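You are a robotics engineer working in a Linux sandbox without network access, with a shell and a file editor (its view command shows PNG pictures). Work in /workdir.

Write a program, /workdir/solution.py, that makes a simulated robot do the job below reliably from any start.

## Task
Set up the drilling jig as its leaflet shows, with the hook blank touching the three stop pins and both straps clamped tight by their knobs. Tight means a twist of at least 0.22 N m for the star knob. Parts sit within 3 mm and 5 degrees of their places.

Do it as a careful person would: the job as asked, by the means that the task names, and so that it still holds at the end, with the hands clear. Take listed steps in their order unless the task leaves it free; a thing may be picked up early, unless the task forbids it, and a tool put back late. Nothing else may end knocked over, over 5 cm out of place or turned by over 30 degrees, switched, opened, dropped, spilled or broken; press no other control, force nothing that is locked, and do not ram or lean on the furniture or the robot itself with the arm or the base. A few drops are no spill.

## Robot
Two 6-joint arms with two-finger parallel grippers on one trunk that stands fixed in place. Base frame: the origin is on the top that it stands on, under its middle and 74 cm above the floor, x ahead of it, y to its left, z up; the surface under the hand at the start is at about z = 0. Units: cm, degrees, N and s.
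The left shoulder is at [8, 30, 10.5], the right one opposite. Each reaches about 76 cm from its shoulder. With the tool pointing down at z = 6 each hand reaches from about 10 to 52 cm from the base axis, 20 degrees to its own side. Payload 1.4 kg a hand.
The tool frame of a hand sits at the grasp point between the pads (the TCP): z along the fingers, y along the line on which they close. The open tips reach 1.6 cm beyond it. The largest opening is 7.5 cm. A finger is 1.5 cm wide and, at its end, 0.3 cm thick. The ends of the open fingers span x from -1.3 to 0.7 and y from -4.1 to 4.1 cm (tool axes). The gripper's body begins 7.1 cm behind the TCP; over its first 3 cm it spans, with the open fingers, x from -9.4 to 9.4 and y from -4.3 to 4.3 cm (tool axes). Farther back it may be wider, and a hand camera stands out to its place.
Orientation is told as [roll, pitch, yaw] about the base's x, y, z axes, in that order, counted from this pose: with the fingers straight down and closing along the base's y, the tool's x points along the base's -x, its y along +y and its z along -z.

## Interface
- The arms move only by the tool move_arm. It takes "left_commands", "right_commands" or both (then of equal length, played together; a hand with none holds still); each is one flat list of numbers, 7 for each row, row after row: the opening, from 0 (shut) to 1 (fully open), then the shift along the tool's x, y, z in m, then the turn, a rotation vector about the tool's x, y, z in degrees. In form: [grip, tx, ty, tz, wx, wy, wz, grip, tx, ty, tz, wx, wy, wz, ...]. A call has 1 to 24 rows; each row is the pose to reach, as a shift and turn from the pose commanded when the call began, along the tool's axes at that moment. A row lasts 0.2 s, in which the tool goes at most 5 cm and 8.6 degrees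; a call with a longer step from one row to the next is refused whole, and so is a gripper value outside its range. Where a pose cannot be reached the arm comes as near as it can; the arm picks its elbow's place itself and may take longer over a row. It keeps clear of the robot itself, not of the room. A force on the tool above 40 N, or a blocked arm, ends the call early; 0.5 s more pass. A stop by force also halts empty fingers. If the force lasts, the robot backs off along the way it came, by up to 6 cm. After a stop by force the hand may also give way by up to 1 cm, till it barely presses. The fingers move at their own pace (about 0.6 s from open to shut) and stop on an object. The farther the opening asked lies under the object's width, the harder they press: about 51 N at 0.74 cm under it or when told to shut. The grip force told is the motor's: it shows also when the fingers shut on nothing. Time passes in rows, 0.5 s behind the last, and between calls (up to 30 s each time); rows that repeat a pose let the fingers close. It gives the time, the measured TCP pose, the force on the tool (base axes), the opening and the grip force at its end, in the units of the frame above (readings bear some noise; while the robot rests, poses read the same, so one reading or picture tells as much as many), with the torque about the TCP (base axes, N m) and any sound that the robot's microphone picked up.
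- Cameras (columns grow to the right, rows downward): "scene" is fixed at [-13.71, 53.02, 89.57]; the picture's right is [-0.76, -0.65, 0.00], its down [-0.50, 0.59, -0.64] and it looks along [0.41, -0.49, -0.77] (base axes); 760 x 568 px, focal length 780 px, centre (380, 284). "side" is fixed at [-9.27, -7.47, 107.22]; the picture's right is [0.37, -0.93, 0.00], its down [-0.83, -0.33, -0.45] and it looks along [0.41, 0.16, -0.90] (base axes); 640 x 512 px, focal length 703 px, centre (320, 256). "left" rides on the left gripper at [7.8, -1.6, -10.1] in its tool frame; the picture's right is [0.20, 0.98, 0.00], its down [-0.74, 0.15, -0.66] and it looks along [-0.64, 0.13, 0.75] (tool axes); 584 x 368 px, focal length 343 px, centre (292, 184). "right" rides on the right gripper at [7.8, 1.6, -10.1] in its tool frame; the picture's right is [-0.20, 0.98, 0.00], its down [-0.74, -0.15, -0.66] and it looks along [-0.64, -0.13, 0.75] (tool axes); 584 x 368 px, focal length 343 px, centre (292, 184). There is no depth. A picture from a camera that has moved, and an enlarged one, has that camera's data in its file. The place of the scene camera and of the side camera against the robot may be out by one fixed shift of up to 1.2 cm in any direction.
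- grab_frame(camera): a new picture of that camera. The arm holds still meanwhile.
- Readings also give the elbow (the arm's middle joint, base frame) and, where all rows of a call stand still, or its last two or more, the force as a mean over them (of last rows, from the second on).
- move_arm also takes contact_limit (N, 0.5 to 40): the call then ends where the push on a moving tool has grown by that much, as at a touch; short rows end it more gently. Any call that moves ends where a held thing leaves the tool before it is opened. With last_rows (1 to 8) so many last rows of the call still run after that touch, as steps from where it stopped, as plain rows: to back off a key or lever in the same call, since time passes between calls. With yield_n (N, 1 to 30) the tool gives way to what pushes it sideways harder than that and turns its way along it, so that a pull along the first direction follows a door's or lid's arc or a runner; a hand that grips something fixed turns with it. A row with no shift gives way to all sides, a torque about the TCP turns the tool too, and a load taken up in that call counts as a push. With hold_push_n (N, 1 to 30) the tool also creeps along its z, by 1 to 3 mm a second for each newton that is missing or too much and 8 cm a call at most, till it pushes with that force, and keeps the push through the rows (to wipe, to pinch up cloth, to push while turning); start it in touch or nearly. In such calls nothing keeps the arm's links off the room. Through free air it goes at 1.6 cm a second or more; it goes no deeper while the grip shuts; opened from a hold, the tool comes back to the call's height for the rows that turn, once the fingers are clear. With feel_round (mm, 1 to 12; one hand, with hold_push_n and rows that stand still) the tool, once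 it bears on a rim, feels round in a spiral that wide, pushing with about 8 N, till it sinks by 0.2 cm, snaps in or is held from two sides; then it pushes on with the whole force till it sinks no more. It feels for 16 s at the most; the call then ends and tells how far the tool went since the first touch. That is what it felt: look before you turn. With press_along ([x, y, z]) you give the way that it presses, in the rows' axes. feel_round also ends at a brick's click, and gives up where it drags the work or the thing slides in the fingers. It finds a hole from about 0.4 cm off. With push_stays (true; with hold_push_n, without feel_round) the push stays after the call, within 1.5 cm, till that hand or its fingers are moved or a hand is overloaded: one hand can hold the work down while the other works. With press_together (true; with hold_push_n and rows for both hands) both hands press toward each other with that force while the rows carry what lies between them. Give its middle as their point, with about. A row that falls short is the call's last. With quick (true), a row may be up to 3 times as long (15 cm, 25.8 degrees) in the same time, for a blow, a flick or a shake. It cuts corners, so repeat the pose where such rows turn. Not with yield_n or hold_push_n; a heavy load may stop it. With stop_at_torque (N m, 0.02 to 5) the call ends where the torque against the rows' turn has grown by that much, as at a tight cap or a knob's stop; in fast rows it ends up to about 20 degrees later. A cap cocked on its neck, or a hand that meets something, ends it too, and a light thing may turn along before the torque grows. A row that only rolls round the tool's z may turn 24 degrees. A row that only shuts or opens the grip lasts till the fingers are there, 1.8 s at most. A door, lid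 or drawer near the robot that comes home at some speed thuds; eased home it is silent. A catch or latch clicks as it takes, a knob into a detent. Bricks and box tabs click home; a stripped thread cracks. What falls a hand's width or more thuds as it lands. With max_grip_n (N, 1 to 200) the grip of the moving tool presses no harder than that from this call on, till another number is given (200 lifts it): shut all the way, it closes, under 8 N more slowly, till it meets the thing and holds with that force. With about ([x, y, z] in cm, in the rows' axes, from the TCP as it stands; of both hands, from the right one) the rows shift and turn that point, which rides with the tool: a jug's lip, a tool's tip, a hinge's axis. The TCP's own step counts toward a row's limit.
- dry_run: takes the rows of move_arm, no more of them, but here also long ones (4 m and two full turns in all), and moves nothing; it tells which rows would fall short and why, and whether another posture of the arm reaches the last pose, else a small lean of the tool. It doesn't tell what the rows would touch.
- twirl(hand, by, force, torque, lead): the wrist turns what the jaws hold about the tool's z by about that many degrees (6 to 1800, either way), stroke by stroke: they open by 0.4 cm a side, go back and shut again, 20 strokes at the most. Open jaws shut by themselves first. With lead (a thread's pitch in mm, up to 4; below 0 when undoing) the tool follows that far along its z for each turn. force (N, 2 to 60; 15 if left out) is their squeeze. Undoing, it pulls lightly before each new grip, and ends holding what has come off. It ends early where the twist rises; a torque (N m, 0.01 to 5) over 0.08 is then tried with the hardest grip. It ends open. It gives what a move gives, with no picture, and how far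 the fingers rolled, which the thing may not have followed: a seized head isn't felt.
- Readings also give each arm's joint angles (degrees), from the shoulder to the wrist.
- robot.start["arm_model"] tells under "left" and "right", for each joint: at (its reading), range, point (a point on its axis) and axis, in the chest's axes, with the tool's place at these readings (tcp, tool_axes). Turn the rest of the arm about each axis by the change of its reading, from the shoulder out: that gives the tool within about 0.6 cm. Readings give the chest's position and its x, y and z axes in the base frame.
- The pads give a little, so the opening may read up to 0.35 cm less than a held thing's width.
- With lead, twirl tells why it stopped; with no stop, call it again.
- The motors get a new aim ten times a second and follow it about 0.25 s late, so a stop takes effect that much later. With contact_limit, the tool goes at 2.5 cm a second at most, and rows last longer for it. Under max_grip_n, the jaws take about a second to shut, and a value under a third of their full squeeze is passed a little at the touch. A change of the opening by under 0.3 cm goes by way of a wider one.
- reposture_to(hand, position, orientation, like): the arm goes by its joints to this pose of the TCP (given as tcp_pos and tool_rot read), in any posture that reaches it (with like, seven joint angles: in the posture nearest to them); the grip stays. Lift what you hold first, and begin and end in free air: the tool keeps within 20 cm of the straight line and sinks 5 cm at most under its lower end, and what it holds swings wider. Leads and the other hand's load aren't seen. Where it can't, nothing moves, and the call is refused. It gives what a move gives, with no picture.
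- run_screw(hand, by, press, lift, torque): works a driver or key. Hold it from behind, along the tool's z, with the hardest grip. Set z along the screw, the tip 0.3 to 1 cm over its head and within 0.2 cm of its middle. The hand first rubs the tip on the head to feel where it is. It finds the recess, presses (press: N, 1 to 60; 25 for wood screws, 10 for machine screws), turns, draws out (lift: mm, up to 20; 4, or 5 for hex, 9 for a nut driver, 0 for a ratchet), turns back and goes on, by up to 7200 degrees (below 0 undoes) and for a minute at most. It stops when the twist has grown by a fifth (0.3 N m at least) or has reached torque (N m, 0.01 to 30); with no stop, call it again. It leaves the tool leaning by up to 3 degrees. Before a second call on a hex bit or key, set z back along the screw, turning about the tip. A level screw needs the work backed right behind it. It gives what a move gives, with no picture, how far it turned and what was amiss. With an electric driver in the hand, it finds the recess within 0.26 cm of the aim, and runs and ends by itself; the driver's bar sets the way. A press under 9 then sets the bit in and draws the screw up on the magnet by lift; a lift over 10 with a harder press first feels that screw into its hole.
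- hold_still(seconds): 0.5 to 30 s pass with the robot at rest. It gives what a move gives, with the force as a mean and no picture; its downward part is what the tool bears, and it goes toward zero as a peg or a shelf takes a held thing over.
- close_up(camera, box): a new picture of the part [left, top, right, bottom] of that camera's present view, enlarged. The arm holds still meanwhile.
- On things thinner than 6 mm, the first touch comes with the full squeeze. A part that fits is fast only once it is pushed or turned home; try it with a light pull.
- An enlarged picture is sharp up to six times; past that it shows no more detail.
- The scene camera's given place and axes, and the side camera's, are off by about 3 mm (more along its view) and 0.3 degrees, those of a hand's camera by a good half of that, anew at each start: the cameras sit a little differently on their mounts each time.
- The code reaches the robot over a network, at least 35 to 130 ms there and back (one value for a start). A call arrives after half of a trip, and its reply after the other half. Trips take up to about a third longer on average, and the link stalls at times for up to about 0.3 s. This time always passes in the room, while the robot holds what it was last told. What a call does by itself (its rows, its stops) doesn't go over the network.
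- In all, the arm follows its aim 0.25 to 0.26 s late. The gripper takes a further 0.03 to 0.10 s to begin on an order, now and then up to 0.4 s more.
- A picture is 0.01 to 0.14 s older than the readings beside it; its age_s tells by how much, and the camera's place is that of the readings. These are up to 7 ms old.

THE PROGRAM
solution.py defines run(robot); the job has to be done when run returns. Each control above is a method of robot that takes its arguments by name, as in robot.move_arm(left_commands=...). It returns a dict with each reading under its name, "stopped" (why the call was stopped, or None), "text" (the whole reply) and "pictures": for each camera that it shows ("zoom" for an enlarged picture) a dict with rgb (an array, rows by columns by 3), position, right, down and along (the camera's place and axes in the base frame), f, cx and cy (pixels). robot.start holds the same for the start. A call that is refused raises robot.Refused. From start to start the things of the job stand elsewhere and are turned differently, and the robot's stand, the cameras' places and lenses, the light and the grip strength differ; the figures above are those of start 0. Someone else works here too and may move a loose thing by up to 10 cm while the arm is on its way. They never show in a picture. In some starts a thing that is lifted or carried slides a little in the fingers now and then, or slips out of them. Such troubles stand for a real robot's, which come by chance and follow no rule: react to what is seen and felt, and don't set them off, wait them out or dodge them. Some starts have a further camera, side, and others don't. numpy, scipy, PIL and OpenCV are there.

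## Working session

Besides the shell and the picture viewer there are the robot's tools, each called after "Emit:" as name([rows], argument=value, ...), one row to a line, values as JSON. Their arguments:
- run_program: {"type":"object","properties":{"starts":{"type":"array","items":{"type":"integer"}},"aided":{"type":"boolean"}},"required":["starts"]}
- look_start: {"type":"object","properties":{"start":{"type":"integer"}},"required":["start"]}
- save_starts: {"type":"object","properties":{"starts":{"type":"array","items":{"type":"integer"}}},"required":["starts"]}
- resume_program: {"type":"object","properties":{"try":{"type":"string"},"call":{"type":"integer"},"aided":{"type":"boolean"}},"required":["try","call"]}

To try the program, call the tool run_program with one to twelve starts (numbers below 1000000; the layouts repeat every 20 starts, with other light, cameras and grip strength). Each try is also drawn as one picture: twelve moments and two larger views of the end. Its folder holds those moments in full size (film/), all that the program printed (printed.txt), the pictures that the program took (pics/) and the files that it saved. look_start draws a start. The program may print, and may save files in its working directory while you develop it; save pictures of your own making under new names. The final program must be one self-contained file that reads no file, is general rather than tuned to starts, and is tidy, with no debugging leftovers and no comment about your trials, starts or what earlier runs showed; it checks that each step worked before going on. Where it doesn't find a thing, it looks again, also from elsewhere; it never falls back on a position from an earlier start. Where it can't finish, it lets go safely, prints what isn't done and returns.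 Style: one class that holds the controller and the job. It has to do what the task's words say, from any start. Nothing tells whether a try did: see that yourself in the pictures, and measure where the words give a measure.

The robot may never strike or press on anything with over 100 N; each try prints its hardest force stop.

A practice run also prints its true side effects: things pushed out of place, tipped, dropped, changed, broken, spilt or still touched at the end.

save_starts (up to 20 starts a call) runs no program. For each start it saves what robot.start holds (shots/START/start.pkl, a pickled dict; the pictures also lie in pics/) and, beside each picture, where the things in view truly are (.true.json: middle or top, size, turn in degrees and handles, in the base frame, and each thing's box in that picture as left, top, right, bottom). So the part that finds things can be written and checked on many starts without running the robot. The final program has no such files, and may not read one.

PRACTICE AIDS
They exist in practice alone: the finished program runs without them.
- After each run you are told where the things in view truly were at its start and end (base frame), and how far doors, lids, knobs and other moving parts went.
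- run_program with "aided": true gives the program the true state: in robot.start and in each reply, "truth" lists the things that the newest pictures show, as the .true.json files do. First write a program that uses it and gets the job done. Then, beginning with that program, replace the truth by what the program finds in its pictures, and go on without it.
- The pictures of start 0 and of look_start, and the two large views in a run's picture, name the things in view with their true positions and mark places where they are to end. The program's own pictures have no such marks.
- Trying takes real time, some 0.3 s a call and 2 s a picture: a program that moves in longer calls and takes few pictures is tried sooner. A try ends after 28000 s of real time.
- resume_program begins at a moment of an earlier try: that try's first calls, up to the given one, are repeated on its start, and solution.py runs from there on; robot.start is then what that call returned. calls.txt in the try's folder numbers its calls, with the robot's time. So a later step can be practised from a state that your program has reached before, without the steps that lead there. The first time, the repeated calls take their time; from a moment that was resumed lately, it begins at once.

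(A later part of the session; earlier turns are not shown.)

```bash
cd /workdir && cat src/g_steps.py; cat src/c_arm.py
```

```text
    # ------------------------------------------------------------ the blank

    def slide_home(self, arm):
        """Sets the held blank down clear of the pins, slides it against all three and lets go as it bears on them."""
        toward, end = self.plate.frame[:3, :3] @ (-1, 1, 0), arm.leg.end
        self.set_on(arm, nudged(end, np.r_[self.plate.frame[:3, :3] @ (0.45, -0.6, 0), 0, 0, 0]))
        self.shift(arm, nudged(end, np.r_[0.4 * toward, 0, 0, 0]) @ inverse(arm.held.hold), pace=0.15, free=False)
        self.let_go(arm, relax=False)

    def sight_blank(self, arm, tool, blank, pins, information):
        """Fits the blank and the pins from this pose of the tool. Returns whether the blank is seen there."""
        self.approach(arm, tool, FULL_OPENING)
        self.relevel(blank, PLATE_TOP)
        self.look(arm, [(blank, information)] + [(pin, spread(0.03, (1.5, 1.5, 0.1))) for pin in pins])
        return blank.support > 0.4

    def blank_gaps(self, blank, pins):
        """Looks along the blank's front, then along its end. Returns its gaps to the front pins and the side pin."""
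        arm = min(self.arms, key=lambda arm: 25 * arm.parked + np.linalg.norm(blank.frame[:3, 3] - ARM_FOOT[arm.hand]))
        side = np.sign(carry(inverse(self.plate.frame), ARM_FOOT[arm.hand])[1])
        front = self.attempt(self.sight_blank, arm, self.on_plate(-7.0, 7.5 * side, 9.6) @ tool_pose(-90 * side),
                             blank, pins, spread((0.25, 0.3, 0.01), (0.05, 0.05, 1.5)))
        end = self.attempt(self.sight_blank, self.arms[0], self.on_plate(-8.0, 10.6, 9.6) @ tool_pose(0),
                           blank, pins, spread((0.005, 0.3, 0.01), 0.02))
        if not (front or end):
            raise Trouble("the blank is not to be seen at the pins")
        holes = carry(inverse(self.unspun(blank)), [self.on_plate(x, y)[:3, 3] for x, y in PIN_HOLES])
        return np.r_[-holes[:2, 0] - 2.75, holes[2, 1] - 9.0] - 0.5

    @staticmethod
    def relevel(part, height):
        part.frame = flat_pose(*part.frame[:2, 3], height, yaw_of(part.frame))

    def unspun(self, blank):
        """The blank's frame, counted from the end that lies toward the side pin."""
        return blank.frame @ flat_pose(0, 0, 0, 180 * (blank.frame[:3, 1] @ self.plate.frame[:3, 1] < 0))

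    def push(self, blank, point, way, bias):
        """Pushes the blank with shut fingers at a point of its side, along way, till the pins hold it up."""
        face = pose(point, turn(Z * np.degrees(np.arctan2(-way[0], way[1]))))
        end = self.on_plate(BLANK_X, 0) @ face
        reached = max(0, -carry(inverse(end), (self.unspun(blank) @ face)[:3, 3])[1])
        start, obstacles, options = end @ pose(-Y * (reached + 1.05)), self.obstacles(), []
        for grasp, arm in product(LIES["push"][0].grasps, self.arms):
            if not options or grasp.cost < min(option.cost for option in options):
                stance = self.stance(arm, alike(start, LIES["push"][0]), grasp, GRIPS["push"].rise, obstacles)
                if stance:
                    options.append(Record(cost=grasp.cost + stance.cost + 2 * arm.parked, arm=arm,
                                          tool=inverse(start) @ stance.frame @ stance.tool))
        if not options:
            raise Trouble("no hand can push the blank")
        best = min(options, key=lambda option: option.cost)
        arm = best.arm
        self.approach(arm, lifted(start @ best.tool, 2.6), 0)
        self.look(arm)
        self.shift(arm, lifted(start @ best.tool, 2.0), start @ best.tool, pace=0.7)
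        self.settle(arm, start @ best.tool, 0.4, 0.2)
        self.shift(arm, end @ pose((bias, 0.1, 0)) @ best.tool, pace=0.25, free=False)
        self.shift(arm, start @ best.tool, lifted(start @ best.tool, 3.2), pace=0.8)

    def seat(self, blank, pins, pushes):
        """Makes sure that the blank touches the three pins, and pushes it there where it doesn't."""
        for count in range(pushes + 1):
            gaps = self.blank_gaps(blank, pins)
            if count == pushes or (gaps < np.array([0.02, 0.02, 0.04]) + 0.015 * count).all():
                break
            if gaps[2] >= 0.04:
                self.attempt(self.push, blank, (0, -9, 0), Y, 0)
            self.attempt(self.push, blank, (2.75, 0, 0), -X, 0.3)
        if gaps.max() > 0.15:
            raise Trouble("the blank does not touch all three pins")

    # ------------------------------------------------------------ the knobs

    def stroke(self, arm, seat, first, last, sink, pace, **options):
        """Takes the hand round a stud from one spin to another, sinking on the way."""
        spins = np.linspace(first, last, int(abs(first - last) / 10) + 2)[1:]
        knots = [self.posture_near(arm, lifted(self.stroke_tool(seat, spin), -sink)) for spin in spins]
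        return self.follow(arm, [knots], pace=pace, quick=True, **options)

    def turn_knob(self, arm, knob, seat, first, last, sink, pace, **options):
        """Shuts the fingers on the knob and turns it by one stroke. Returns why that was stopped, or None."""
        yaw = yaw_of(self.tool(arm))
        stopped = self.stroke(arm, seat, first, last, sink, pace, opening=0, wait=1, free=False, **options)
        knob.frame = pose(knob.frame[:3, 3], turn(Z * (yaw_of(self.tool(arm)) - yaw)) @ knob.frame[:3, :3])
        if abs(arm.width - 3.65) > 0.45:
            raise Trouble("the knob is not between the fingers")
        return stopped

    def spin_of(self, arm, seat, stance):
        middle = (stance.spin + stance.last) / 2
        return middle + wrapped(yaw_of(inverse(self.stroke_tool(seat, middle)) @ self.tool(arm)) * -1)

    def tighten(self, arm, knob, seat, stance):
        """Turns the knob on in small steps with the hardest grip. Returns whether it took the whole twist."""
        first = stance.spin
        for last in np.arange(first - 6, max(stance.last, first - 90), -6):
            self.turn_knob(arm, knob, seat, first, last, 0.1, 1.5, max_grip_n=200)
            first = last
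            if arm.torque[2] > KNOB_TWIST:
                return True
        return False

    def sight_knob(self, arm, knob, seat):
        """Fits how far the knob has turned and sunk on its stud."""
        knob.frame = flat_pose(*seat[:2, 3], knob.frame[2, 3], yaw_of(knob.frame))
        self.inspect(arm, knob, spread((0.04, 0.04, 0.25), (0.4, 0.4, 8)))

    def screw(self, knob, seat):
        """Turns the knob down its stud and tightens it. Returns whether it clamps the strap."""
        obstacles = self.obstacles(knob)
        stances = [(arm, self.stroke_stance(arm, seat, obstacles)) for arm in self.arms]
        stances = [(arm, stance) for arm, stance in stances if stance]
        if not stances:
            raise Trouble("no hand can turn the knob")
        arm, stance = min(stances, key=lambda pair: pair[1].cost + 3 * pair[0].parked)
        begin, down, idle = self.stroke_tool(seat, stance.spin), knob.frame[2, 3] < KNOB_SEAT + 0.15, 0
        self.approach(arm, lifted(begin, 3.3), STROKE_OPENING)
        self.sight_knob(arm, knob, seat)
        self.shift(arm, lifted(begin, 2.5), begin, pace=1.0)
        for count in range(36):
            height = knob.frame[2, 3]
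            if count == 6 and height > seat[2, 3] - 0.15:
                break
            idle += height < KNOB_SEAT + 0.06
            down = down or idle > 2
            tight = down and self.tighten(arm, knob, seat, stance)
            stopped = not down and self.turn_knob(arm, knob, seat, stance.spin, stance.last, 0.1, 6.3,
                                                  stop_at_torque=0.3, max_grip_n=25)
            self.relax(arm)
            if tight:
                break
            self.stroke(arm, seat, self.spin_of(arm, seat, stance), stance.spin, 0, 11, opening=STROKE_OPENING, wait=1)
            if stopped or count % 3 == 2:
                self.sight_knob(arm, knob, seat)
            down = bool(stopped) and knob.frame[2, 3] < KNOB_SEAT + 0.3
        self.shift(arm, lifted(self.tool(arm), 3.3), opening=STROKE_OPENING, wait=2, pace=1.0)
        self.sight_knob(arm, knob, seat)
        return tight and knob.frame[2, 3] < KNOB_SEAT + 0.3

    def start_thread(self, arm):
        """Turns the knob, which the hand has set on its stud, into the first of the thread."""
        leg, knob = arm.leg, arm.held
        seat, knob.frame = leg.end @ flat_pose(0, 0, 0, -leg.put.spin), self.held_frame(arm)
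        self.turn_knob(arm, knob, seat, leg.put.spin, leg.put.last, 0.3, 5.0, stop_at_torque=0.3, max_grip_n=25)

    def clamp(self, x, y):
        seat = self.on_plate(x, y, STUD_TOP - GRIPS["knob"].depth)
        for _ in range(5):
            knob = self.install("knob", seat)
            if self.attempt(self.screw, knob, seat):
                return knob, seat
            knob.placed = False
        raise Trouble("a knob does not come tight")

    # ------------------------------------------------------------ the leaflet's steps

    def attempt(self, action, *arguments, backing=True):
        """Runs an action. After a trouble it says so, backs the hands off and returns None."""
        try:
            return action(*arguments)
        except Trouble as trouble:
            print(f"Trouble: {trouble}.")
            for arm in self.arms:
                if backing and not arm.parked and self.tool(arm)[2, 3] < 12:
                    self.attempt(self.back_off, arm, backing=False)

    def back_off(self, arm):
        self.relax(arm)
        opening = arm.opening if arm.held or arm.width < 0.3 or arm.opening else arm.width + 1.5
        self.shift(arm, lifted(self.tool(arm), 3.5), opening=opening, wait=2, pace=0.8)
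        if arm.held:
            self.watch(arm, fresh=True)

    @staticmethod
    def sits(part, goal):
        """Whether the part lies as the goal asks; a knob may be anywhere down its thread."""
        step = step_between(goal, part.frame)
        yaw = wrapped(yaw_of(part.frame) - yaw_of(goal), GRIPS[part.kind].period) * (GRIPS[part.kind].period > 90)
        across, height, tilt = {"blank": (1.2, 0.25, 4.5), "knob": (0.3, 1.2, 8)}.get(part.kind, (0.27, 0.25, 4.5))
        return (np.linalg.norm(step[:2]) < across and -height < step[2] < 0.25
                and tilt_of(part.frame) < tilt and abs(yaw) < 4 * (1 + (part.kind == "blank")))

    def fit_in(self, kind, goal):
        """Puts a part of this kind at the goal, and looks how it sits there."""
        arm = self.bring(kind, goal)
        part, end = arm.held, arm.leg.end
        if kind == "blank":
            self.slide_home(arm)
            self.relevel(part, PLATE_TOP)
            return self.inspect(arm, part, spread((0.2, 0.05, 0.02), (0.1, 0.1, 2)))
        self.enter(arm, end)
        if kind == "knob":
            self.start_thread(arm)
        self.let_go(arm)
        part.frame = flat_pose(*end[:2, 3], (end[2, 3] + part.frame[2, 3]) / 2, yaw_of(part.frame))
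        self.inspect(arm, part, spread((0.08, 0.08, 0.15), 1.5))

    def install(self, kind, goal):
        """Sees to it that a part of this kind sits at the goal. Returns that part."""
        for count in range(12):
            self.search([(kind, goal)])
            holder = next((arm for arm in self.arms if arm.held), None)
            for part in self.spare(kind):
                if not holder and self.sits(part, goal):
                    part.placed = True
                    return part
            if holder and count % 2 == 0:
                self.attempt(self.set_aside, holder)
            elif count < 11:
                self.attempt(self.fit_in, kind, goal)
        raise Trouble(f"the {kind} will not go to its place")

    def steps(self):
        """Does the leaflet's steps one by one, and yields after each."""
        pins = [self.install("pin", self.on_plate(x, y, HOLE_BOTTOM)) for x, y in PIN_HOLES]
        yield
        blank = self.install("blank", self.on_plate(BLANK_X, 0))
        self.seat(blank, pins, 4)
        yield
        lean = np.mean([pin.frame[:3, 2] * 4.4 * (1, 1, 0) for pin in pins[:2]], axis=0)
        template = self.install("template", pose(np.clip(lean, -0.12, 0.12)) @ self.on_plate(TEMPLATE_X, 0, BLANK_TOP))
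        self.seat(blank, pins, 2)
        yield
        for kind, (x, y, _) in BUSH_HOLES.items():
            self.install(kind, flat_pose(*carry(template.frame, (x, y, 0))[:2], BLANK_TOP))
        yield
        for _, y in STUDS:
            self.install("block", self.on_plate(BLOCK_X, y))
        yield
        for x, y in STUDS:
            self.install("strap", self.on_plate(x, y, BLOCK_TOP))
        self.seat(blank, pins, 2)
        yield
        clamps = [self.clamp(x, y) for x, y in STUDS]
        if not any(self.attempt(self.screw, *clamps[0]) for _ in range(2)):
            raise Trouble("the first knob has not stayed tight")
        self.seat(blank, pins, 0)
        yield

    def withdraw(self):
        """Puts down what a hand still holds, and takes both hands clear."""
        for arm in self.arms:
            for action in (self.set_aside, self.set_down_here):
                if arm.held:
                    self.attempt(action, arm)
            if self.things:
                self.attempt(self.park, arm)

    def work(self):
        """Does the job as far as it goes; whatever ends it, the hands let go and come clear."""
        left = list(STEPS)
        try:
            self.survey()
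            for _ in self.steps():
                left.pop(0)
        except Exception as trouble:
            print(f"Cannot go on: {trouble}.")
        try:
            self.withdraw()
        except self.robot.Refused as trouble:
            print(f"The hands could not be taken clear: {trouble}.")
        print("Not done: " + "; ".join(left) + "." if left else "The jig is set up.")


def run(robot):
    JigJob(robot).work()


# ---------------------------------------------------------------- arms
# A posture is (swing, shoulder, elbow, wrist pitch, wrist yaw, roll), counted alike for both arms.

ARM_FOOT = {"left": np.array([6.0, 30.0, 10.5]), "right": np.array([6.0, -30.0, 10.5])}
UPPER_ARM, FOREARM, ELBOW_BEND = 26.4, np.hypot(24.5, 6.0), np.degrees(np.arctan2(6.0, 24.5))
WRIST_DROP, TOOL_ASIDE, TOOL_LENGTH = 7.4, 4.4, 16.63
JOINT_LOW, JOINT_HIGH = np.array([-120, -60, 28, -88, -45, -118.0]), np.array([120, 110, 165, 88, 45, 118.0])
FINGERS_DOWN = np.diag([-1.0, 1.0, -1.0])


def cross(a, b):
    return np.array([a[1] * b[2] - a[2] * b[1], a[2] * b[0] - a[0] * b[2], a[0] * b[1] - a[1] * b[0]])


def corner_of(a, b, opposite):
    """The angle (radians) between two sides of a triangle."""
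    return np.arccos((a ** 2 + b ** 2 - opposite ** 2) / (2 * a * b))


def posture_for(hand, tool):
    """The posture that puts the tool at this pose; out of reach, it breaks a joint's limit."""
    ahead, along = tool[:3, 0], tool[:3, 2]
    wrist = tool[:3, 3] - TOOL_ASIDE * ahead - TOOL_LENGTH * along - ARM_FOOT[hand]
    swing = np.arctan2(wrist[1], wrist[0])
    out, side = np.array([np.cos(swing), np.sin(swing), 0]), np.array([-np.sin(swing), np.cos(swing), 0])
    hinge = unit(cross(along, side))
    knuckle = wrist - WRIST_DROP * cross(side, hinge)
    radius, height = knuckle @ out - 2.0, knuckle[2]
    span = np.clip(np.hypot(radius, height), 2, UPPER_ARM + FOREARM - 1e-6)
    shoulder = np.arctan2(radius, height) - corner_of(UPPER_ARM, span, FOREARM)
    elbow = np.pi - corner_of(UPPER_ARM, FOREARM, span) + np.radians(ELBOW_BEND)
    pitch = np.pi + np.arctan2(-hinge[2], hinge @ out) - shoulder - elbow
    roll = np.arctan2(-ahead @ cross(along, hinge), -ahead @ hinge)
    return np.degrees([swing, shoulder, elbow, pitch, np.arcsin(along @ side), roll])


def linkage(hand, posture):
    """The tool's pose, and a point on each joint's axis with that axis, in this posture."""
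    swing, shoulder, elbow, pitch, yaw, roll = np.radians(posture)
    out, side = np.array([np.cos(swing), np.sin(swing), 0]), np.array([-np.sin(swing), np.cos(swing), 0])
    slope, dip = shoulder + elbow - np.radians(ELBOW_BEND), shoulder + elbow + pitch - np.pi
    points = [ARM_FOOT[hand], ARM_FOOT[hand] + 2.0 * out]
    points.append(points[1] + UPPER_ARM * (out * np.sin(shoulder) + Z * np.cos(shoulder)))
    points.append(points[2] + FOREARM * (out * np.sin(slope) + Z * np.cos(slope)))
    hinge = out * np.cos(dip) - Z * np.sin(dip)
    drop = cross(side, hinge)
    wrist = points[3] + WRIST_DROP * drop
    along = drop * np.cos(yaw) + side * np.sin(yaw)
    ahead = -hinge * np.cos(roll) - cross(along, hinge) * np.sin(roll)
    tool = pose(wrist + TOOL_ASIDE * ahead + TOOL_LENGTH * along, np.array([ahead, cross(along, ahead), along]).T)
    return Record(tool=tool, points=np.array(points + [wrist, wrist]),
                  axes=np.array([Z, side, side, side, hinge, along]))


def way_length(hand, start, end):
    """How long the way between two postures is; a turn of 1.9 degrees counts as a centimetre."""
    step, turns = step_between(linkage(hand, start).tool, linkage(hand, end).tool), np.abs(end - start)
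    return max(np.linalg.norm(step[:3]), max(np.linalg.norm(step[3:]), turns[5]) / 1.9,
               turns @ (0.6, 0.3, 0.2, 0.1, 0.1, 0.1))


def slack_of(posture):
    """How many degrees the posture keeps from the nearest joint limit."""
    return min((posture - JOINT_LOW).min(), (JOINT_HIGH - posture).min())


def tool_pose(yaw, lean=0.0):
    """The tool's turn with the fingers down, leaning away from the camera's side."""
    return pose(matrix=turn(Z * yaw) @ turn(-Y * lean) @ FINGERS_DOWN)


def camera_mount(side):
    axes = np.array([(-side * 0.203, 0.979, 0), (-0.7389, -side * 0.153, -0.656), (-0.6425, -side * 0.133, 0.7546)])
    return pose((7.78, side * 1.6, -10.11), Rotation.from_matrix(axes.T).as_matrix())


# What the readings may be out by: joint zeros, the foot's place and tilt, the tool's place and turn,
# the sag of shoulder and elbow, and last the play in each joint.
ERROR_SIZES = np.array([2.5] * 6 + [1.2, 1.2, 0.8, 0.4, 0.4] + [0.4] * 6 + [1.0] * 2 + [0.15] * 6)


def error_effects(chain):
    """The tool's shift and turn for one unit of each error, as columns."""
    place, axes = chain.tool[:3, 3], chain.tool[:3, :3].T
    joints = np.c_[np.radians(np.cross(chain.axes, place - chain.points)), chain.axes]
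    tilts = np.c_[np.radians(np.cross([X, Y], place - chain.points[0])), [X, Y]]
    levers = np.cross(chain.points[4] - chain.points[1:3], -Z) @ chain.axes[1] / 30
    still = np.zeros((3, 3))
    return np.vstack([joints, np.c_[np.eye(3), still], tilts, np.c_[axes, still], np.c_[still, axes],
                      joints[1:3] * levers[:, None], joints]).T


def friction_of(posture):
    """About how far each joint rests behind its aim."""
    return np.array([0.15, 0.12 + 0.0075 * abs(posture[1]), 0.26, 0.22, 0.27, 0.21])


def sag_of(chain, mass, point):
    """About how far each joint gives way to a mass (kg) at a point."""
    torques = (np.cross(point - chain.points, -0.0981 * mass * Z) * chain.axes).sum(axis=1)
    return torques * (0.45, 0.45, 0.45, 1.5, 2.3, 2.3)


def arm_balls(chain):
    """Middles and radii of balls that hold the arm, from its foot to the gripper's body."""
    foot, shoulder, elbow, knuckle, wrist = chain.points[:5]
    hinge, along = chain.axes[4:]
    crook = elbow + 5 * cross(unit(knuckle - elbow), chain.axes[2])
    links = [(foot - 8 * Z, shoulder, 3, 5.0), (shoulder, elbow, 7, 4.2), (elbow, crook, 2, 6.0),
             (crook, knuckle, 7, 4.6), (wrist + 4.5 * hinge, wrist + 7.2 * hinge, 2, 4.0),
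             (wrist, wrist + 5.5 * along, 3, 3.6)]
    return (np.vstack([np.linspace(a, b, count) for a, b, count, _ in links]),
            np.concatenate([np.full(count, radius) for _, _, count, radius in links]))


def obstacles_of(things):
    """The things' solids, made ready for many questions about distance."""
    planes, boxes = [], []
    for thing in things:
        for solid, corners in zip(thing.shape.solids, thing.shape.corners):
            normals, corners = solid[:, :3] @ thing.frame[:3, :3].T, carry(thing.frame, corners)
            planes.append(np.c_[normals, solid[:, 3] - normals @ thing.frame[:3, 3]])
            boxes.append((corners.min(axis=0), corners.max(axis=0)))
    return Record(planes=planes, low=np.array(boxes)[:, 0], high=np.array(boxes)[:, 1])


def heights_of(obstacles, points):
    """How high the obstacles reach at each point's place on the table."""
    places, heights = np.atleast_2d(points)[:, :2], np.zeros(len(np.atleast_2d(points)))
    for planes, low, high in zip(obstacles.planes, obstacles.low, obstacles.high):
        index = np.flatnonzero(((places > low[:2]) & (places < high[:2])).all(axis=1))
        upward = planes[planes[:, 2] > 0.3]
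        tops = (-(places[index] @ upward[:, :2].T + upward[:, 3]) / upward[:, 2]).min(axis=1)
        inside = (np.c_[places[index], tops - 0.01] @ planes[:, :3].T + planes[:, 3]).max(axis=1) < 0
        heights[index] = np.maximum(heights[index], tops * inside)
    return heights


def gap_to(obstacles, points, radii=0.0, limit=3.0):
    """About the least distance between the obstacles and balls at these points, up to limit."""
    reach = limit + np.max(radii)
    near = ((obstacles.low < points.max(axis=0) + reach) & (obstacles.high > points.min(axis=0) - reach)).all(axis=1)
    for index in np.flatnonzero(near):
        planes = obstacles.planes[index]
        limit = min(limit, ((planes[:, :3] @ points.T + planes[:, 3:]).max(axis=0) - radii).min())
    return limit
```

```bash
cd /workdir && cat src/e_scene.py; cat t36.py t27.py devlog.py
```

```text
    # ------------------------------------------------------------ the scene

    def lay_out(self, frame):
        """Sets down the board, the plate and the parts that have rests on the board."""
        self.board = Record(kind="board", shape=SHAPES["board"], frame=frame)
        self.plate = Record(kind="plate", shape=SHAPES["plate"], frame=frame)
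        pole = new_shape(1)
        add_cylinder(pole, 0, 0, 6, 0, 90, 0)
        self.fixtures = [Record(shape=room_shape(), frame=frame), Record(shape=pole, frame=np.eye(4))]
        rests = [("pin", PIN_RESTS, BOARD_TOP, 0), ("template", [TEMPLATE_REST], 2.2, 0),
                 ("strap", STRAP_RESTS, 2.2, 90), ("knob", KNOB_RESTS, 2.0, 0)]
        self.rests = [(kind, frame @ flat_pose(x, y, height, yaw))
                      for kind, places, height, yaw in rests for x, y in places]
        self.things = [self.board, self.plate] + [self.new_part(*rest) for rest in self.rests]

    def new_part(self, kind, frame):
        return Record(kind=kind, shape=SHAPES[kind], frame=frame, placed=False)

    def on_plate(self, x, y, z=PLATE_TOP):
        return self.plate.frame @ flat_pose(x, y, z)

    def ground(self, points):
        """The height of the table, the board or the plate under each point."""
        x, y = carry(inverse(self.board.frame), points).T[:2]
        on_board, on_plate = (abs(x - 12.25) < 26) & (abs(y) < 43), (abs(x) < 10.25) & (abs(y) < 12)
        return np.where(on_plate, PLATE_TOP, on_board * BOARD_TOP)

    @staticmethod
    def resting(kind, lie, base, obstacles):
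        """How a part that lies this way on the level frame base comes to rest on the obstacles there, maybe aslant."""
        skin = carry(lie.frame, SKINS[kind])
        for _ in range(2):
            points = carry(base, skin - Z * skin[:, 2].min())
            levers, lacks = points[:, :2] - base[:2, 3], heights_of(obstacles, points) - points[:, 2]
            change = linprog((0.1, 0.1, 0.1, 0.1, 1), -np.c_[levers, -levers, np.ones(len(levers))], -lacks,
                             bounds=[(0, 0.35)] * 4 + [(None, None)]).x
            base = nudged(base, np.r_[0, 0, change[4], np.degrees([change[1] - change[3], change[2] - change[0], 0])])
        return base @ lie.frame

    # ------------------------------------------------------------ finding things

    def room_view(self, camera):
        """A picture of one of the room's cameras, with what the robot hides in it."""
        view = view_of(self.robot.grab_frame(camera=camera)["pictures"][camera])
        view.camera, body = camera, new_shape(1)
        add_cylinder(body, 0, 0, 3, 0, 80, 0)
        for arm in self.arms:
            balls, radii = arm_balls(linkage(arm.hand, arm.posture))
            for ends in ((0, 2), (3, 9), (10, 11), (12, 18), (19, 20), (21, 23)):
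                add_solid(body, np.vstack([balls[end] + 1.15 * radii[end] * BALL for end in ends]))
            view.blinds += [(shape, self.tool(arm) @ frame, 0.3) for shape, frame in self.hand_solids(arm)]
        view.blinds.append((body, np.eye(4), 0.0))
        return view

    def register(self, view, shift=0.8):
        """Corrects the place of a room's camera by the things it shows. Returns how well they fit."""
        pivot, told = self.plate.frame, view.frame
        best = Record(total=0.0, frame=told)
        for frame in [told] + camera_guesses(view, self.things, 15):
            view.frame, blinds = frame, view.blinds
            result = fit(view, self.things, self.things, {}, (frame @ inverse(told) @ pivot, pivot, spread(shift, 0.3)))
            view.blinds = blinds
            best = max(best, Record(total=result.total, frame=view.frame), key=lambda found: found.total)
        view.frame = best.frame
        return best.total

    def find_board(self, view):
        """Returns the frame of the board as this view shows it, and how well it fits."""
        shifts = np.c_[grid_of(28, 0.7), np.zeros(81 * 81)]
        shifts, found = shifts[abs(shifts[:, 0]) < 16], []
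        blur = max(1.0, round(0.5 * scale_at(view, 34 * X), 1))
        for yaw in range(-20, 21, 2):
            self.lay_out(flat_pose(34, 0, 0, yaw))
            scores = place_scores(view, self.things, shifts, blur, 400)
            found += [(scores[index], flat_pose(*shifts[index] + 34 * X, yaw))
                      for index in peaks_of(scores, shifts, 2, 2)]
        best, told = Record(total=0.0, frame=None), view.frame
        for _, frame in sorted(found, key=lambda guess: -guess[0])[:3]:
            self.lay_out(frame)
            blinds = view.blinds
            result = fit(view, self.things, self.things, {}, (frame, frame, spread((3, 3, 0.3), (0.2, 0.2, 3))))
            seen = frame @ inverse(result.pivot) @ frame
            view.frame, view.blinds = told, blinds
            if result.total > best.total:
                best = Record(total=result.total, frame=flat_pose(*seen[:2, 3], 0, yaw_of(seen)))
        return best

    def mask_known(self, view):
        """Blots out of the view what the known things and the robot account for."""
        width, height = view.size
        pixels = np.stack(np.meshgrid(np.arange(1, width, 3), np.arange(1, height, 3)), axis=-1)
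        low, high = (points_at(view, pixels.reshape(-1, 2), z + 0.05) for z in (BOARD_TOP, PLATE_TOP))
        points = np.where(self.ground(high)[:, None] == PLATE_TOP, high, low)
        mask = in_sight(view, points, self.things).reshape(pixels.shape[:2]).astype(np.uint8)
        mask = cv2.resize(cv2.erode(mask, np.ones((2, 2))), (width, height), interpolation=cv2.INTER_NEAREST)
        view.mask, view.maps = mask.astype(np.float32), {}

    def guesses(self, view, kind, lies, middle, reach, count):
        """The likeliest frames of a part within reach of middle, count for each of these ways to lie."""
        shape, obstacles, frames = SHAPES[kind], self.obstacles(), []
        for lie in lies:
            skin = carry(lie.frame, SKINS[kind])
            radius = np.linalg.norm(skin[:, :2], axis=1).max()
            spacing = np.clip(0.14 * radius, 0.2, 0.6)
            spots = np.insert(grid_of(reach, spacing) + middle[:2], 2, 0, axis=1)
            local = carry(inverse(self.board.frame), spots)
            spots = spots[(spots[:, 0] > 4) & (local[:, 0] < 34) & (local[:, 1] > -60) & (local[:, 1] < 55)]
            spots[:, 2] = heights_of(obstacles, spots)
            pixels = project(view, spots + Z * skin[:, 2].max())
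            shown = in_picture(view, pixels, -radius * scale_at(view, middle) / 2)
            spots = spots[shown & (spots[:, 2] < KNOB_SEAT + 0.1)]
            if len(spots):
                turns = max(1, int(np.radians(lie.period) * radius / spacing / 1.6))
                yaws = np.linspace(0, lie.period, turns, endpoint=False)
                scores = spot_scores(view, shape, [flat_pose(0, 0, 0, yaw) @ lie.frame for yaw in yaws], spots, spacing)
                suits = np.mean([likeness(view, spots + Z * skin[:, 2].max() * 0.6 + radius / 4 * aside, COLOURS[kind])
                                 for aside in (X, -X, Y, -Y)], axis=0)
                frames += [self.resting(kind, lie, flat_pose(*spots[index], yaws[scores[:, index].argmax()]), obstacles)
                           for index in peaks_of(scores.max(axis=0) * suits, spots, 1.2, count)]
        return frames

    def enlarged(self, view, part):
        """A closer picture of the part by the same camera; the view itself, if that shows it large enough."""
        pixels = project(view, carry(part.frame, np.vstack(part.shape.corners)))
        scale = scale_at(view, part.frame[:3, 3])
        half = max(((np.ptp(pixels, axis=0) + 4 * scale) / view.size).max(), scale / 22, 1 / 6) * view.size / 2
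        if half[0] > 0.35 * view.size[0]:
            return view
        middle = np.clip((pixels.min(axis=0) + pixels.max(axis=0)) / 2, half, view.size - half)
        box = [int(edge) for edge in (*middle - half, *middle + half)]
        close = view_of(self.robot.close_up(camera=view.camera, box=box)["pictures"]["zoom"])
        close.frame, close.blinds = view.frame, view.blinds
        mark_known(close, self.things)
        return close

    def confirm(self, view, part, widths):
        """Fits a part that may lie there. Returns how far the view bears out its edges and its colour."""
        lying = spread((0.4, 0.4, 0.15), 4) if is_aslant(part) else spread((0.5, 0.5, 0.06), (0.7, 0.7, 5))
        found = fit_alone(view, part.shape, part.frame, self.things, (part.frame, lying), widths)
        part.frame, whole = found.frame, visible_edges(view, [part], [part], whole=True).weights.sum()
        inside = carry(part.frame, 0.8 * SKINS[part.kind] + 0.2 * SKINS[part.kind].mean(axis=0))
        inside = inside[in_sight(view, inside, self.things)]
        suits = np.percentile(likeness(view, inside, COLOURS[part.kind]), 40) if len(inside) else 0
        return found.support * min(1, found.amount / (0.55 * whole + 1e-9)) * suits

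    def find(self, view, kind, frames, hints):
        """The frame, of these or near one, at which the view bears out a part of this kind, or None.

        A faint match counts only where an earlier view had one too; hints keeps those.
        """
        doubts = 1 if view.camera in self.room_cameras else 2
        parts = [self.new_part(kind, frame) for frame in frames + [hint.frame for hint in hints] if doubts > sum(
            other == kind and np.linalg.norm(frame[:3, 3] - place) < 1.5 for other, place in self.ruled_out)]
        known = [thing for thing in self.things if thing.kind == kind]
        parts = [part for part in parts if not any(same_place(part, thing, 0.8) for thing in known)]
        for part in parts:
            part.support = self.confirm(view, part, (3, 1.5, 0.8))
        checked = []
        for part in sorted(parts, key=lambda part: -part.support):
            if part.support < 0.4 or len(checked) == 4 or any(other.support > 0.8 for other in checked):
                break
            if not any(same_place(part, other, 0.3) for other in checked):
                part.support = self.confirm(self.enlarged(view, part), part, (5, 2.5, 1.2, 0.8))
                checked.append(part)
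        best = max(checked, key=lambda part: part.support, default=None)
        if best and best.support > (0.5 if any(same_place(best, hint, 0.6) for hint in hints) else 0.68):
            return best.frame
        hints += [part for part in checked if part.support > 0.5]

    def forget(self, part):
        self.things = [thing for thing in self.things if thing is not part]
        self.missing.append(part)

    def lose(self, part, why):
        self.forget(part)
        raise Trouble(f"the {part.kind} {why}")

    def sight_pose(self, arm, swing, radius):
        """A high pose from which the hand's camera looks down on what lies a little beyond radius."""
        return flat_pose(*ARM_FOOT[arm.hand][:2], 15, swing) @ pose(np.clip(radius, 15, 38) * X) @ tool_pose(0)

    def hand_views(self, arm, sights):
        for swing, radius in sights:
            try:
                self.park(self.other(arm))
                self.travel(arm, self.sight_pose(arm, swing, radius), FULL_OPENING)
            except Trouble:
                continue
            view = self.look(arm)
            for thing in self.things[2:]:
                if view.sure and not thing.placed and thing.shown > 15 and thing.support < 0.15:
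                    self.forget(thing)
            yield view, points_at(view, view.centre[None] * (1, 0.6), BOARD_TOP)[0], 24

    def room_views(self):
        for camera in self.room_cameras:
            view = self.room_view(camera)
            if self.register(view) > 0.35:
                yield view, self.plate.frame[:3, 3], 62

    def search_views(self, last):
        """Views, each with the middle and reach of a search in it: near the last place first, then from elsewhere."""
        if last is None:
            yield from self.room_views()
        else:
            arm = min(self.arms, key=lambda arm: np.linalg.norm(last[:3, 3] - ARM_FOOT[arm.hand]) + 25 * arm.parked)
            x, y, _ = last[:3, 3] - ARM_FOOT[arm.hand]
            swing = np.degrees(np.arctan2(y, x))
            yield from self.hand_views(arm, [(swing, np.hypot(x, y) + step) for step in (-3, -13)])
        for arm in self.arms:
            self.attempt(self.park, arm)
        yield from self.room_views()
        for arm in self.arms[::-1]:
            swings = arm.side * np.array([-50, -15, 20, 55])
            yield from self.hand_views(arm, [(swing, 16) for swing in swings] + [(swing, 32) for swing in swings[::-1]])

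    def search(self, likely=()):
        """Looks for the missing parts till all are found. likely lists (kind, frame) to try besides the open ground."""
        if not self.missing:
            return
        hints = {kind: [] for kind in COLOURS}
        for number, (view, middle, reach) in enumerate(self.search_views(self.missing[0].frame)):
            for part in list(self.missing):
                frames, lies = [frame for kind, frame in [*likely, *self.rests] if kind == part.kind], LIES[part.kind]
                mark_known(view, self.things)
                if part.frame is not None:
                    below = flat_pose(*part.frame[:2, 3], 0, yaw_of(part.frame))
                    frames.append(self.resting(part.kind, lies[0], below, self.obstacles()))
                    frames += self.guesses(view, part.kind, lies, part.frame[:3, 3], 7, 4)
                elif number < len(self.room_cameras):
                    lies = lies[:1]
                self.mask_known(view)
                frames += self.guesses(view, part.kind, lies, middle, reach, 6)
                found = self.find(view, part.kind, frames, hints[part.kind])
                if found is not None:
                    part.frame = found
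                    self.things.append(part)
                    self.missing = [other for other in self.missing if other is not part]
                    hints[part.kind] = [hint for hint in hints[part.kind] if not same_place(hint, part, 3)]
            if not self.missing:
                return
        if not self.ruled_out:
            raise Trouble(f"the {self.missing[0].kind} is nowhere to be seen")
        self.ruled_out = []
        self.search(likely)

    def survey(self):
        """Finds the board and the loose parts, and where the hands truly are."""
        for _ in range(2):
            boards = [self.find_board(self.room_view(camera)) for camera in self.room_cameras]
            found = max(boards, key=lambda board: board.total)
            if found.total > 0.45:
                break
            for arm in self.arms:
                self.follow(arm, [[self.folded(arm, arm.posture[0])]])
        else:
            self.things = []
            raise Trouble("the jig is nowhere to be seen")
        self.lay_out(found.frame)
        self.choose_rests()
        for arm in self.arms:
            self.calibrate_camera(arm)
            self.look(arm)
        self.missing = [self.new_part(kind, None) for kind in ("blank", "block", "block", "large bush", "small bush")]
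        self.search()
exec(open('ov.py').read().split("if __name__")[0])
np.set_printoptions(precision=2,suppress=True,linewidth=200)
palm=palm_shape(1); skin=np.vstack([skin_of(c,1.5) for c in palm.corners])
fs={s:np.vstack([skin_of(c,sp) for c,sp in zip(FG[s].corners,(0.45,0.8,1.8,1.8))]) for s in(-1,1)}
M=pickle.load(open('runs/026_start1238/moves.pkl','rb'))
for m in M:
    if m['n'] in(205,209,211,212,219,220,233,237,240,243,246):
        p=m['aims'][-1]; ch=linkage('right',p); balls,radii=arm_balls(ch); out=[]
        hand=np.vstack([skin]+[k+Y*s*m['width']/2 for s,k in fs.items()])
        for pts in (hand, carry(m['held'][1],SKINS['block']) if m['held'] else hand):
            d=np.linalg.norm(carry(ch.tool,pts)[:,None]-balls[:10],axis=2)-radii[:10]; i,j=np.unravel_index(d.argmin(),d.shape); out+=[round(d.min(),2),pts[i],j]
        d=np.linalg.norm(balls[19:,None]-balls[:10],axis=2)-radii[:10]-radii[19:,None]
        print(m['n'],bool(m['stopped']),p,*out,'wrist',round(d.min(),2),np.unravel_index(d.argmin(),d.shape)[0]+19,np.unravel_index(d.argmin(),d.shape)[1])
import pickle,sys,numpy as np
np.set_printoptions(precision=2,suppress=True,linewidth=200)
M=pickle.load(open(sys.argv[1]+'/moves.pkl','rb'))
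for m in M:
    if int(sys.argv[2])<=m['n']<=int(sys.argv[3]):
        print(m['n'],m['hand'][0],len(m['aims']),'aimN',m['aims'][-1],'post',m['posture'],'tool',m['tool'][:3,3],m['tool'][:3,2],'F',m['force'],'T',m['torque'],bool(m['stopped']))
import pickle,time,traceback,sys
class Rob:
    def __init__(s,r): s.r=r; s.start=r.start; s.Refused=r.Refused; s.n=0; s.pic=0; s.t=0; s.truth=r.start.get('truth'); s.last=None; s.job=None
    def __getattr__(s,name):
        def call(**kw):
            rep=getattr(s.r,name)(**kw); s.n+=1; s.t=rep.get('t',s.t); s.last=rep
            if rep.get('truth'): s.truth=rep['truth']
            if name in('grab_frame','close_up'): s.pic+=1
            extra=[l for l in rep.get('text','').split('\n') if l and not l.startswith(('left_','right_','chest','t:','head pan','left joints','right joints','stops so far'))]
            if name=='move_arm' and (rep.get('stopped') or extra): s.job.say('   !',{k:v for k,v in kw.items() if 'commands' not in k},extra,rep['left_grip_width'],rep['right_grip_width'],loud='torque grew' not in str(extra))
            return rep
        return call
def f2(a): return '['+' '.join('%.2f'%x for x in np.ravel(a))+']'
NAMES={'pin':'stop pin','blank':'hook blank','template':'drilling template','small bush':'small drill bush','large bush':'large drill bush','block':'heel block','strap':'clamp strap','knob':'star knob'}
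_print=print
def print(*a,**k): Dev.JOB.say('>>',*a,loud=True)
class Dev(JigJob):
    goal=None; pecks=0; JOB=None
    def __init__(s,robot):
        s.LOG=[]; s.MOVES=[]; s.TEXT=[]; s.BRIEF=[]; Dev.JOB=s; r=Rob(robot); r.job=s; super().__init__(r)
    def say(s,*a,loud=False):
        line=' '.join(str(x) for x in ('%d|%d|%.0fs'%(s.robot.n,s.robot.pic,s.robot.t),*a)); s.TEXT.append(line)
        if loud: s.BRIEF.append(line)
    def snap(s,tag,arm,view,extra=()):
        s.LOG.append(dict(tag=tag,pic=s.robot.pic,n=s.robot.n,hand=arm.hand if arm else None,frame=view.frame,f=view.f,centre=view.centre,tool=getattr(view,'tool',None),width=arm.width if arm else 0,mount=arm.mount if arm else None,
            posture=arm.posture if arm else None,truth=s.robot.truth,things=[(t.kind,t.frame.copy(),any(t is a.held for a in s.arms),getattr(t,'hold',None)) for t in s.things+list(extra)]))
    def send(s,arm,aims,opening=None,**o):
        before=(arm.aim,arm.posture); st=super().send(arm,aims,opening,**o)
        s.MOVES.append(dict(n=s.robot.n,t=s.robot.t,hand=arm.hand,before=before,aims=np.array(aims),posture=arm.posture,force=arm.force,torque=arm.torque,width=arm.width,held=arm.held and (arm.held.kind,arm.held.hold),options=o,stopped=st,traits=arm.traits,tool=s.tool(arm)))
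        if np.linalg.norm(arm.force)>22: s.say('   force',arm.force,loud=True)
        return st
    def learn_lag(s,arm,ways,runs):
        a=arm.aim; super().learn_lag(arm,ways,runs); s.MOVES[-1].update(ways=ways,runs=runs,fix=arm.aim-a)
    def follow(s,arm,legs,*a,**k):
        st=super().follow(arm,legs,*a,**k); s.MOVES[-1].update(target=legs[-1][-1]); return st
    def look(s,arm,loose=(),view=None):
        e=s.tool(arm); fr=[t.frame for t,_ in loose]; t0=time.process_time(); v=super().look(arm,loose,view); r=v.result
        s.say('   look',arm.hand[0],'sure' if v.sure else 'UNSURE','%.2f/%d c%.0f'%(r.total,r.amount.sum(),r.cost),'d',f2(step_between(e,v.tool)),*['%s %.2f/%d %s'%(t.kind,t.support,t.shown,f2(step_between(f,t.frame))) for (t,_),f in zip(loose,fr)],'%.1fs'%(time.process_time()-t0),loud=not v.sure)
        s.snap('look',arm,v); return v
    def watch(s,arm,*a,**k):
        h=arm.held.hold; sl=super().watch(arm,*a,**k); d=step_between(h,arm.held.hold)
        s.say('   held',arm.held.kind,'%.2f'%arm.held.support,'d',f2(d),'w',arm.width,s.true_of(arm.held,s.held_frame(arm)),f2(s.held_frame(arm)[:3,3]),loud=sl or arm.held.support<0.5)
        s.LOG[-1]['things']=[(t.kind,t.frame,any(t is a.held for a in s.arms),getattr(t,'hold',None)) for t in s.things]; return sl
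    def peck(s,arm,frame,press):
        r=super().peck(arm,frame,press); s.pecks+=1
        s.say('     peck aim',f2(step_between(s.goal,frame)[:3]),'at',f2(step_between(s.goal,s.held_frame(arm))),'F',arm.force); return r
    def enter(s,arm,goal): s.goal=goal; return super().enter(arm,goal)
    def lower(s,arm,goal):
        r=super().lower(arm,goal); s.say('     lowered',arm.held.kind,f2(step_between(goal,s.held_frame(arm))),'F',arm.force); return r
    def plan(s,parts,goal):
        t0=time.process_time(); l=super().plan(parts,goal); s.say('  plan',l.part.kind,l.arm.hand,'lean',l.grasp.lean,'final' if l.final else 'VIA '+f2(l.end[:3,3]),'cost %.1f'%l.cost,f2(l.part.frame[:3,3]),'%.1fs'%(time.process_time()-t0)); s.route+=l.arm.hand[0]+str(l.grasp.lean); return l
    def approach(s,arm,goal,opening=None):
        r=super().approach(arm,goal,opening)
        if r: s.say('   raised',r)
        return r
    def install(s,kind,goal):
        s.say('==',kind); s.pecks=0; s.route=''; p=super().install(kind,goal); d=step_between(goal,p.frame)
        s.say('RESULT',kind,s.route,'pecks',s.pecks,f2(d[:3]),'tilt %.1f'%tilt_of(p.frame),'%.2f'%p.support,s.true_of(p)); s.SUM.append('%s:%s/%d'%(kind[:3],s.route,s.pecks)); return p
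    def sits(s,part,goal):
        r=super().sits(part,goal)
        if not r and np.linalg.norm(goal[:2,3]-part.frame[:2,3])<2: s.say('  does not sit',part.kind,f2(step_between(goal,part.frame)),s.true_of(part),loud=True)
        return r
    def blank_gaps(s,blank,pins):
        g=super().blank_gaps(blank,pins); s.say('  gaps',f2(g),'%.2f'%blank.support,'lean',*[f2(p.frame[:2,2]*4.4) for p in pins],s.true_of(blank)); s.SUM.append('gap'+f2(g))
        if s.ZOOM:
            arm=[a for a in s.arms if not a.parked][0]; v=Record(f=s.LOG[-1]['f'],centre=s.LOG[-1]['centre'],frame=s.LOG[-1]['frame'])
            for p in pins[:s.ZOOM]:
                c=np.clip(project(v,carry(p.frame,Z*3.1)[None])[0],(60,40),(524,328)); s.robot.close_up(camera=arm.hand,box=[int(x) for x in (*(c-(60,38)),*(c+(60,38)))])
        return g
    ZOOM=0
    def push(s,*a): s.say('  push',a[1]); s.SUM.append('push'); return super().push(*a)
    def turn_knob(s,arm,knob,seat,first,last,*a,**k):
        r=super().turn_knob(arm,knob,seat,first,last,*a,**k); s.say('    turn %.0f %.0f'%(first,last),bool(r),'w',arm.width,'F',arm.force,'T',arm.torque,'lag %.1f'%(arm.aim-arm.posture)[5],'z %.2f'%knob.frame[2,3]); return r
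    def screw(s,knob,seat):
        r=super().screw(knob,seat); s.say('SCREW',r,f2(knob.frame[:3,3]),s.true_of(knob)); s.SUM.append('screw:%s'%r); return r
    def confirm(s,view,part,widths):
        r=super().confirm(view,part,widths)
        if len(widths)>3: s.say('     confirm',part.kind,'%.2f (was %.2f)'%(r,part.support),f2(part.frame[:3,3]),'tilt %.0f'%tilt_of(part.frame),s.true_of(part)); s.snap('confirm',None,view,[part])
        return r
    def find(s,view,kind,*a):
        p=super().find(view,kind,*a); s.say('   find',view.camera,kind,p is not None and f2(p[:3,3])); return p
    def find_board(s,view):
        r=super().find_board(view); s.say('board',view.camera,'%.2f'%r.total,f2(r.frame[:2,3]),'%.2f'%yaw_of(r.frame)); return r
    def register(s,view):
        r=super().register(view); s.say('   register',view.camera,'%.2f'%r); s.snap('room',None,view); return r
    def true_of(s,thing,frame=None):
        c=[t for t in s.robot.truth or [] if t['name']==NAMES[thing.kind]]; frame=thing.frame if frame is None else frame
        if not c: return ''
        t=min(c,key=lambda t:np.linalg.norm(np.array(t['centre'][:2])-frame[:2,3]-s.shift_true())); return 'true%s y%d t%d z%s'%(f2(t['centre'][:2]-s.shift_true()),t['yaw'],t['tilt'],t['foot_top_z'][0])
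    def shift_true(s):
        c=[t for t in s.robot.start.get('truth') or [] if 'template' in t['name']]
        return np.array(c[0]['centre'][:2])-TEMPLATE_REST-s.plate.frame[:2,3] if c else np.zeros(2)
    def dump(s):
        pickle.dump(s.LOG,open('log.pkl','wb')); pickle.dump(s.MOVES,open('moves.pkl','wb')); open('trace.txt','w').write('\n'.join(s.TEXT)+'\n')
        open('brief.txt','w').write('\n'.join(s.BRIEF+[' '.join(s.SUM)])+'\n'); _print(s.BRIEF[-1][:200] if s.BRIEF else '')
def run(robot):
    j=Dev(robot); j.SUM=[]; j.route=''
    try: j.work()
    except Exception: j.say(traceback.format_exc(),loud=True); j.say('CRASH',loud=True)
    j.dump()
```

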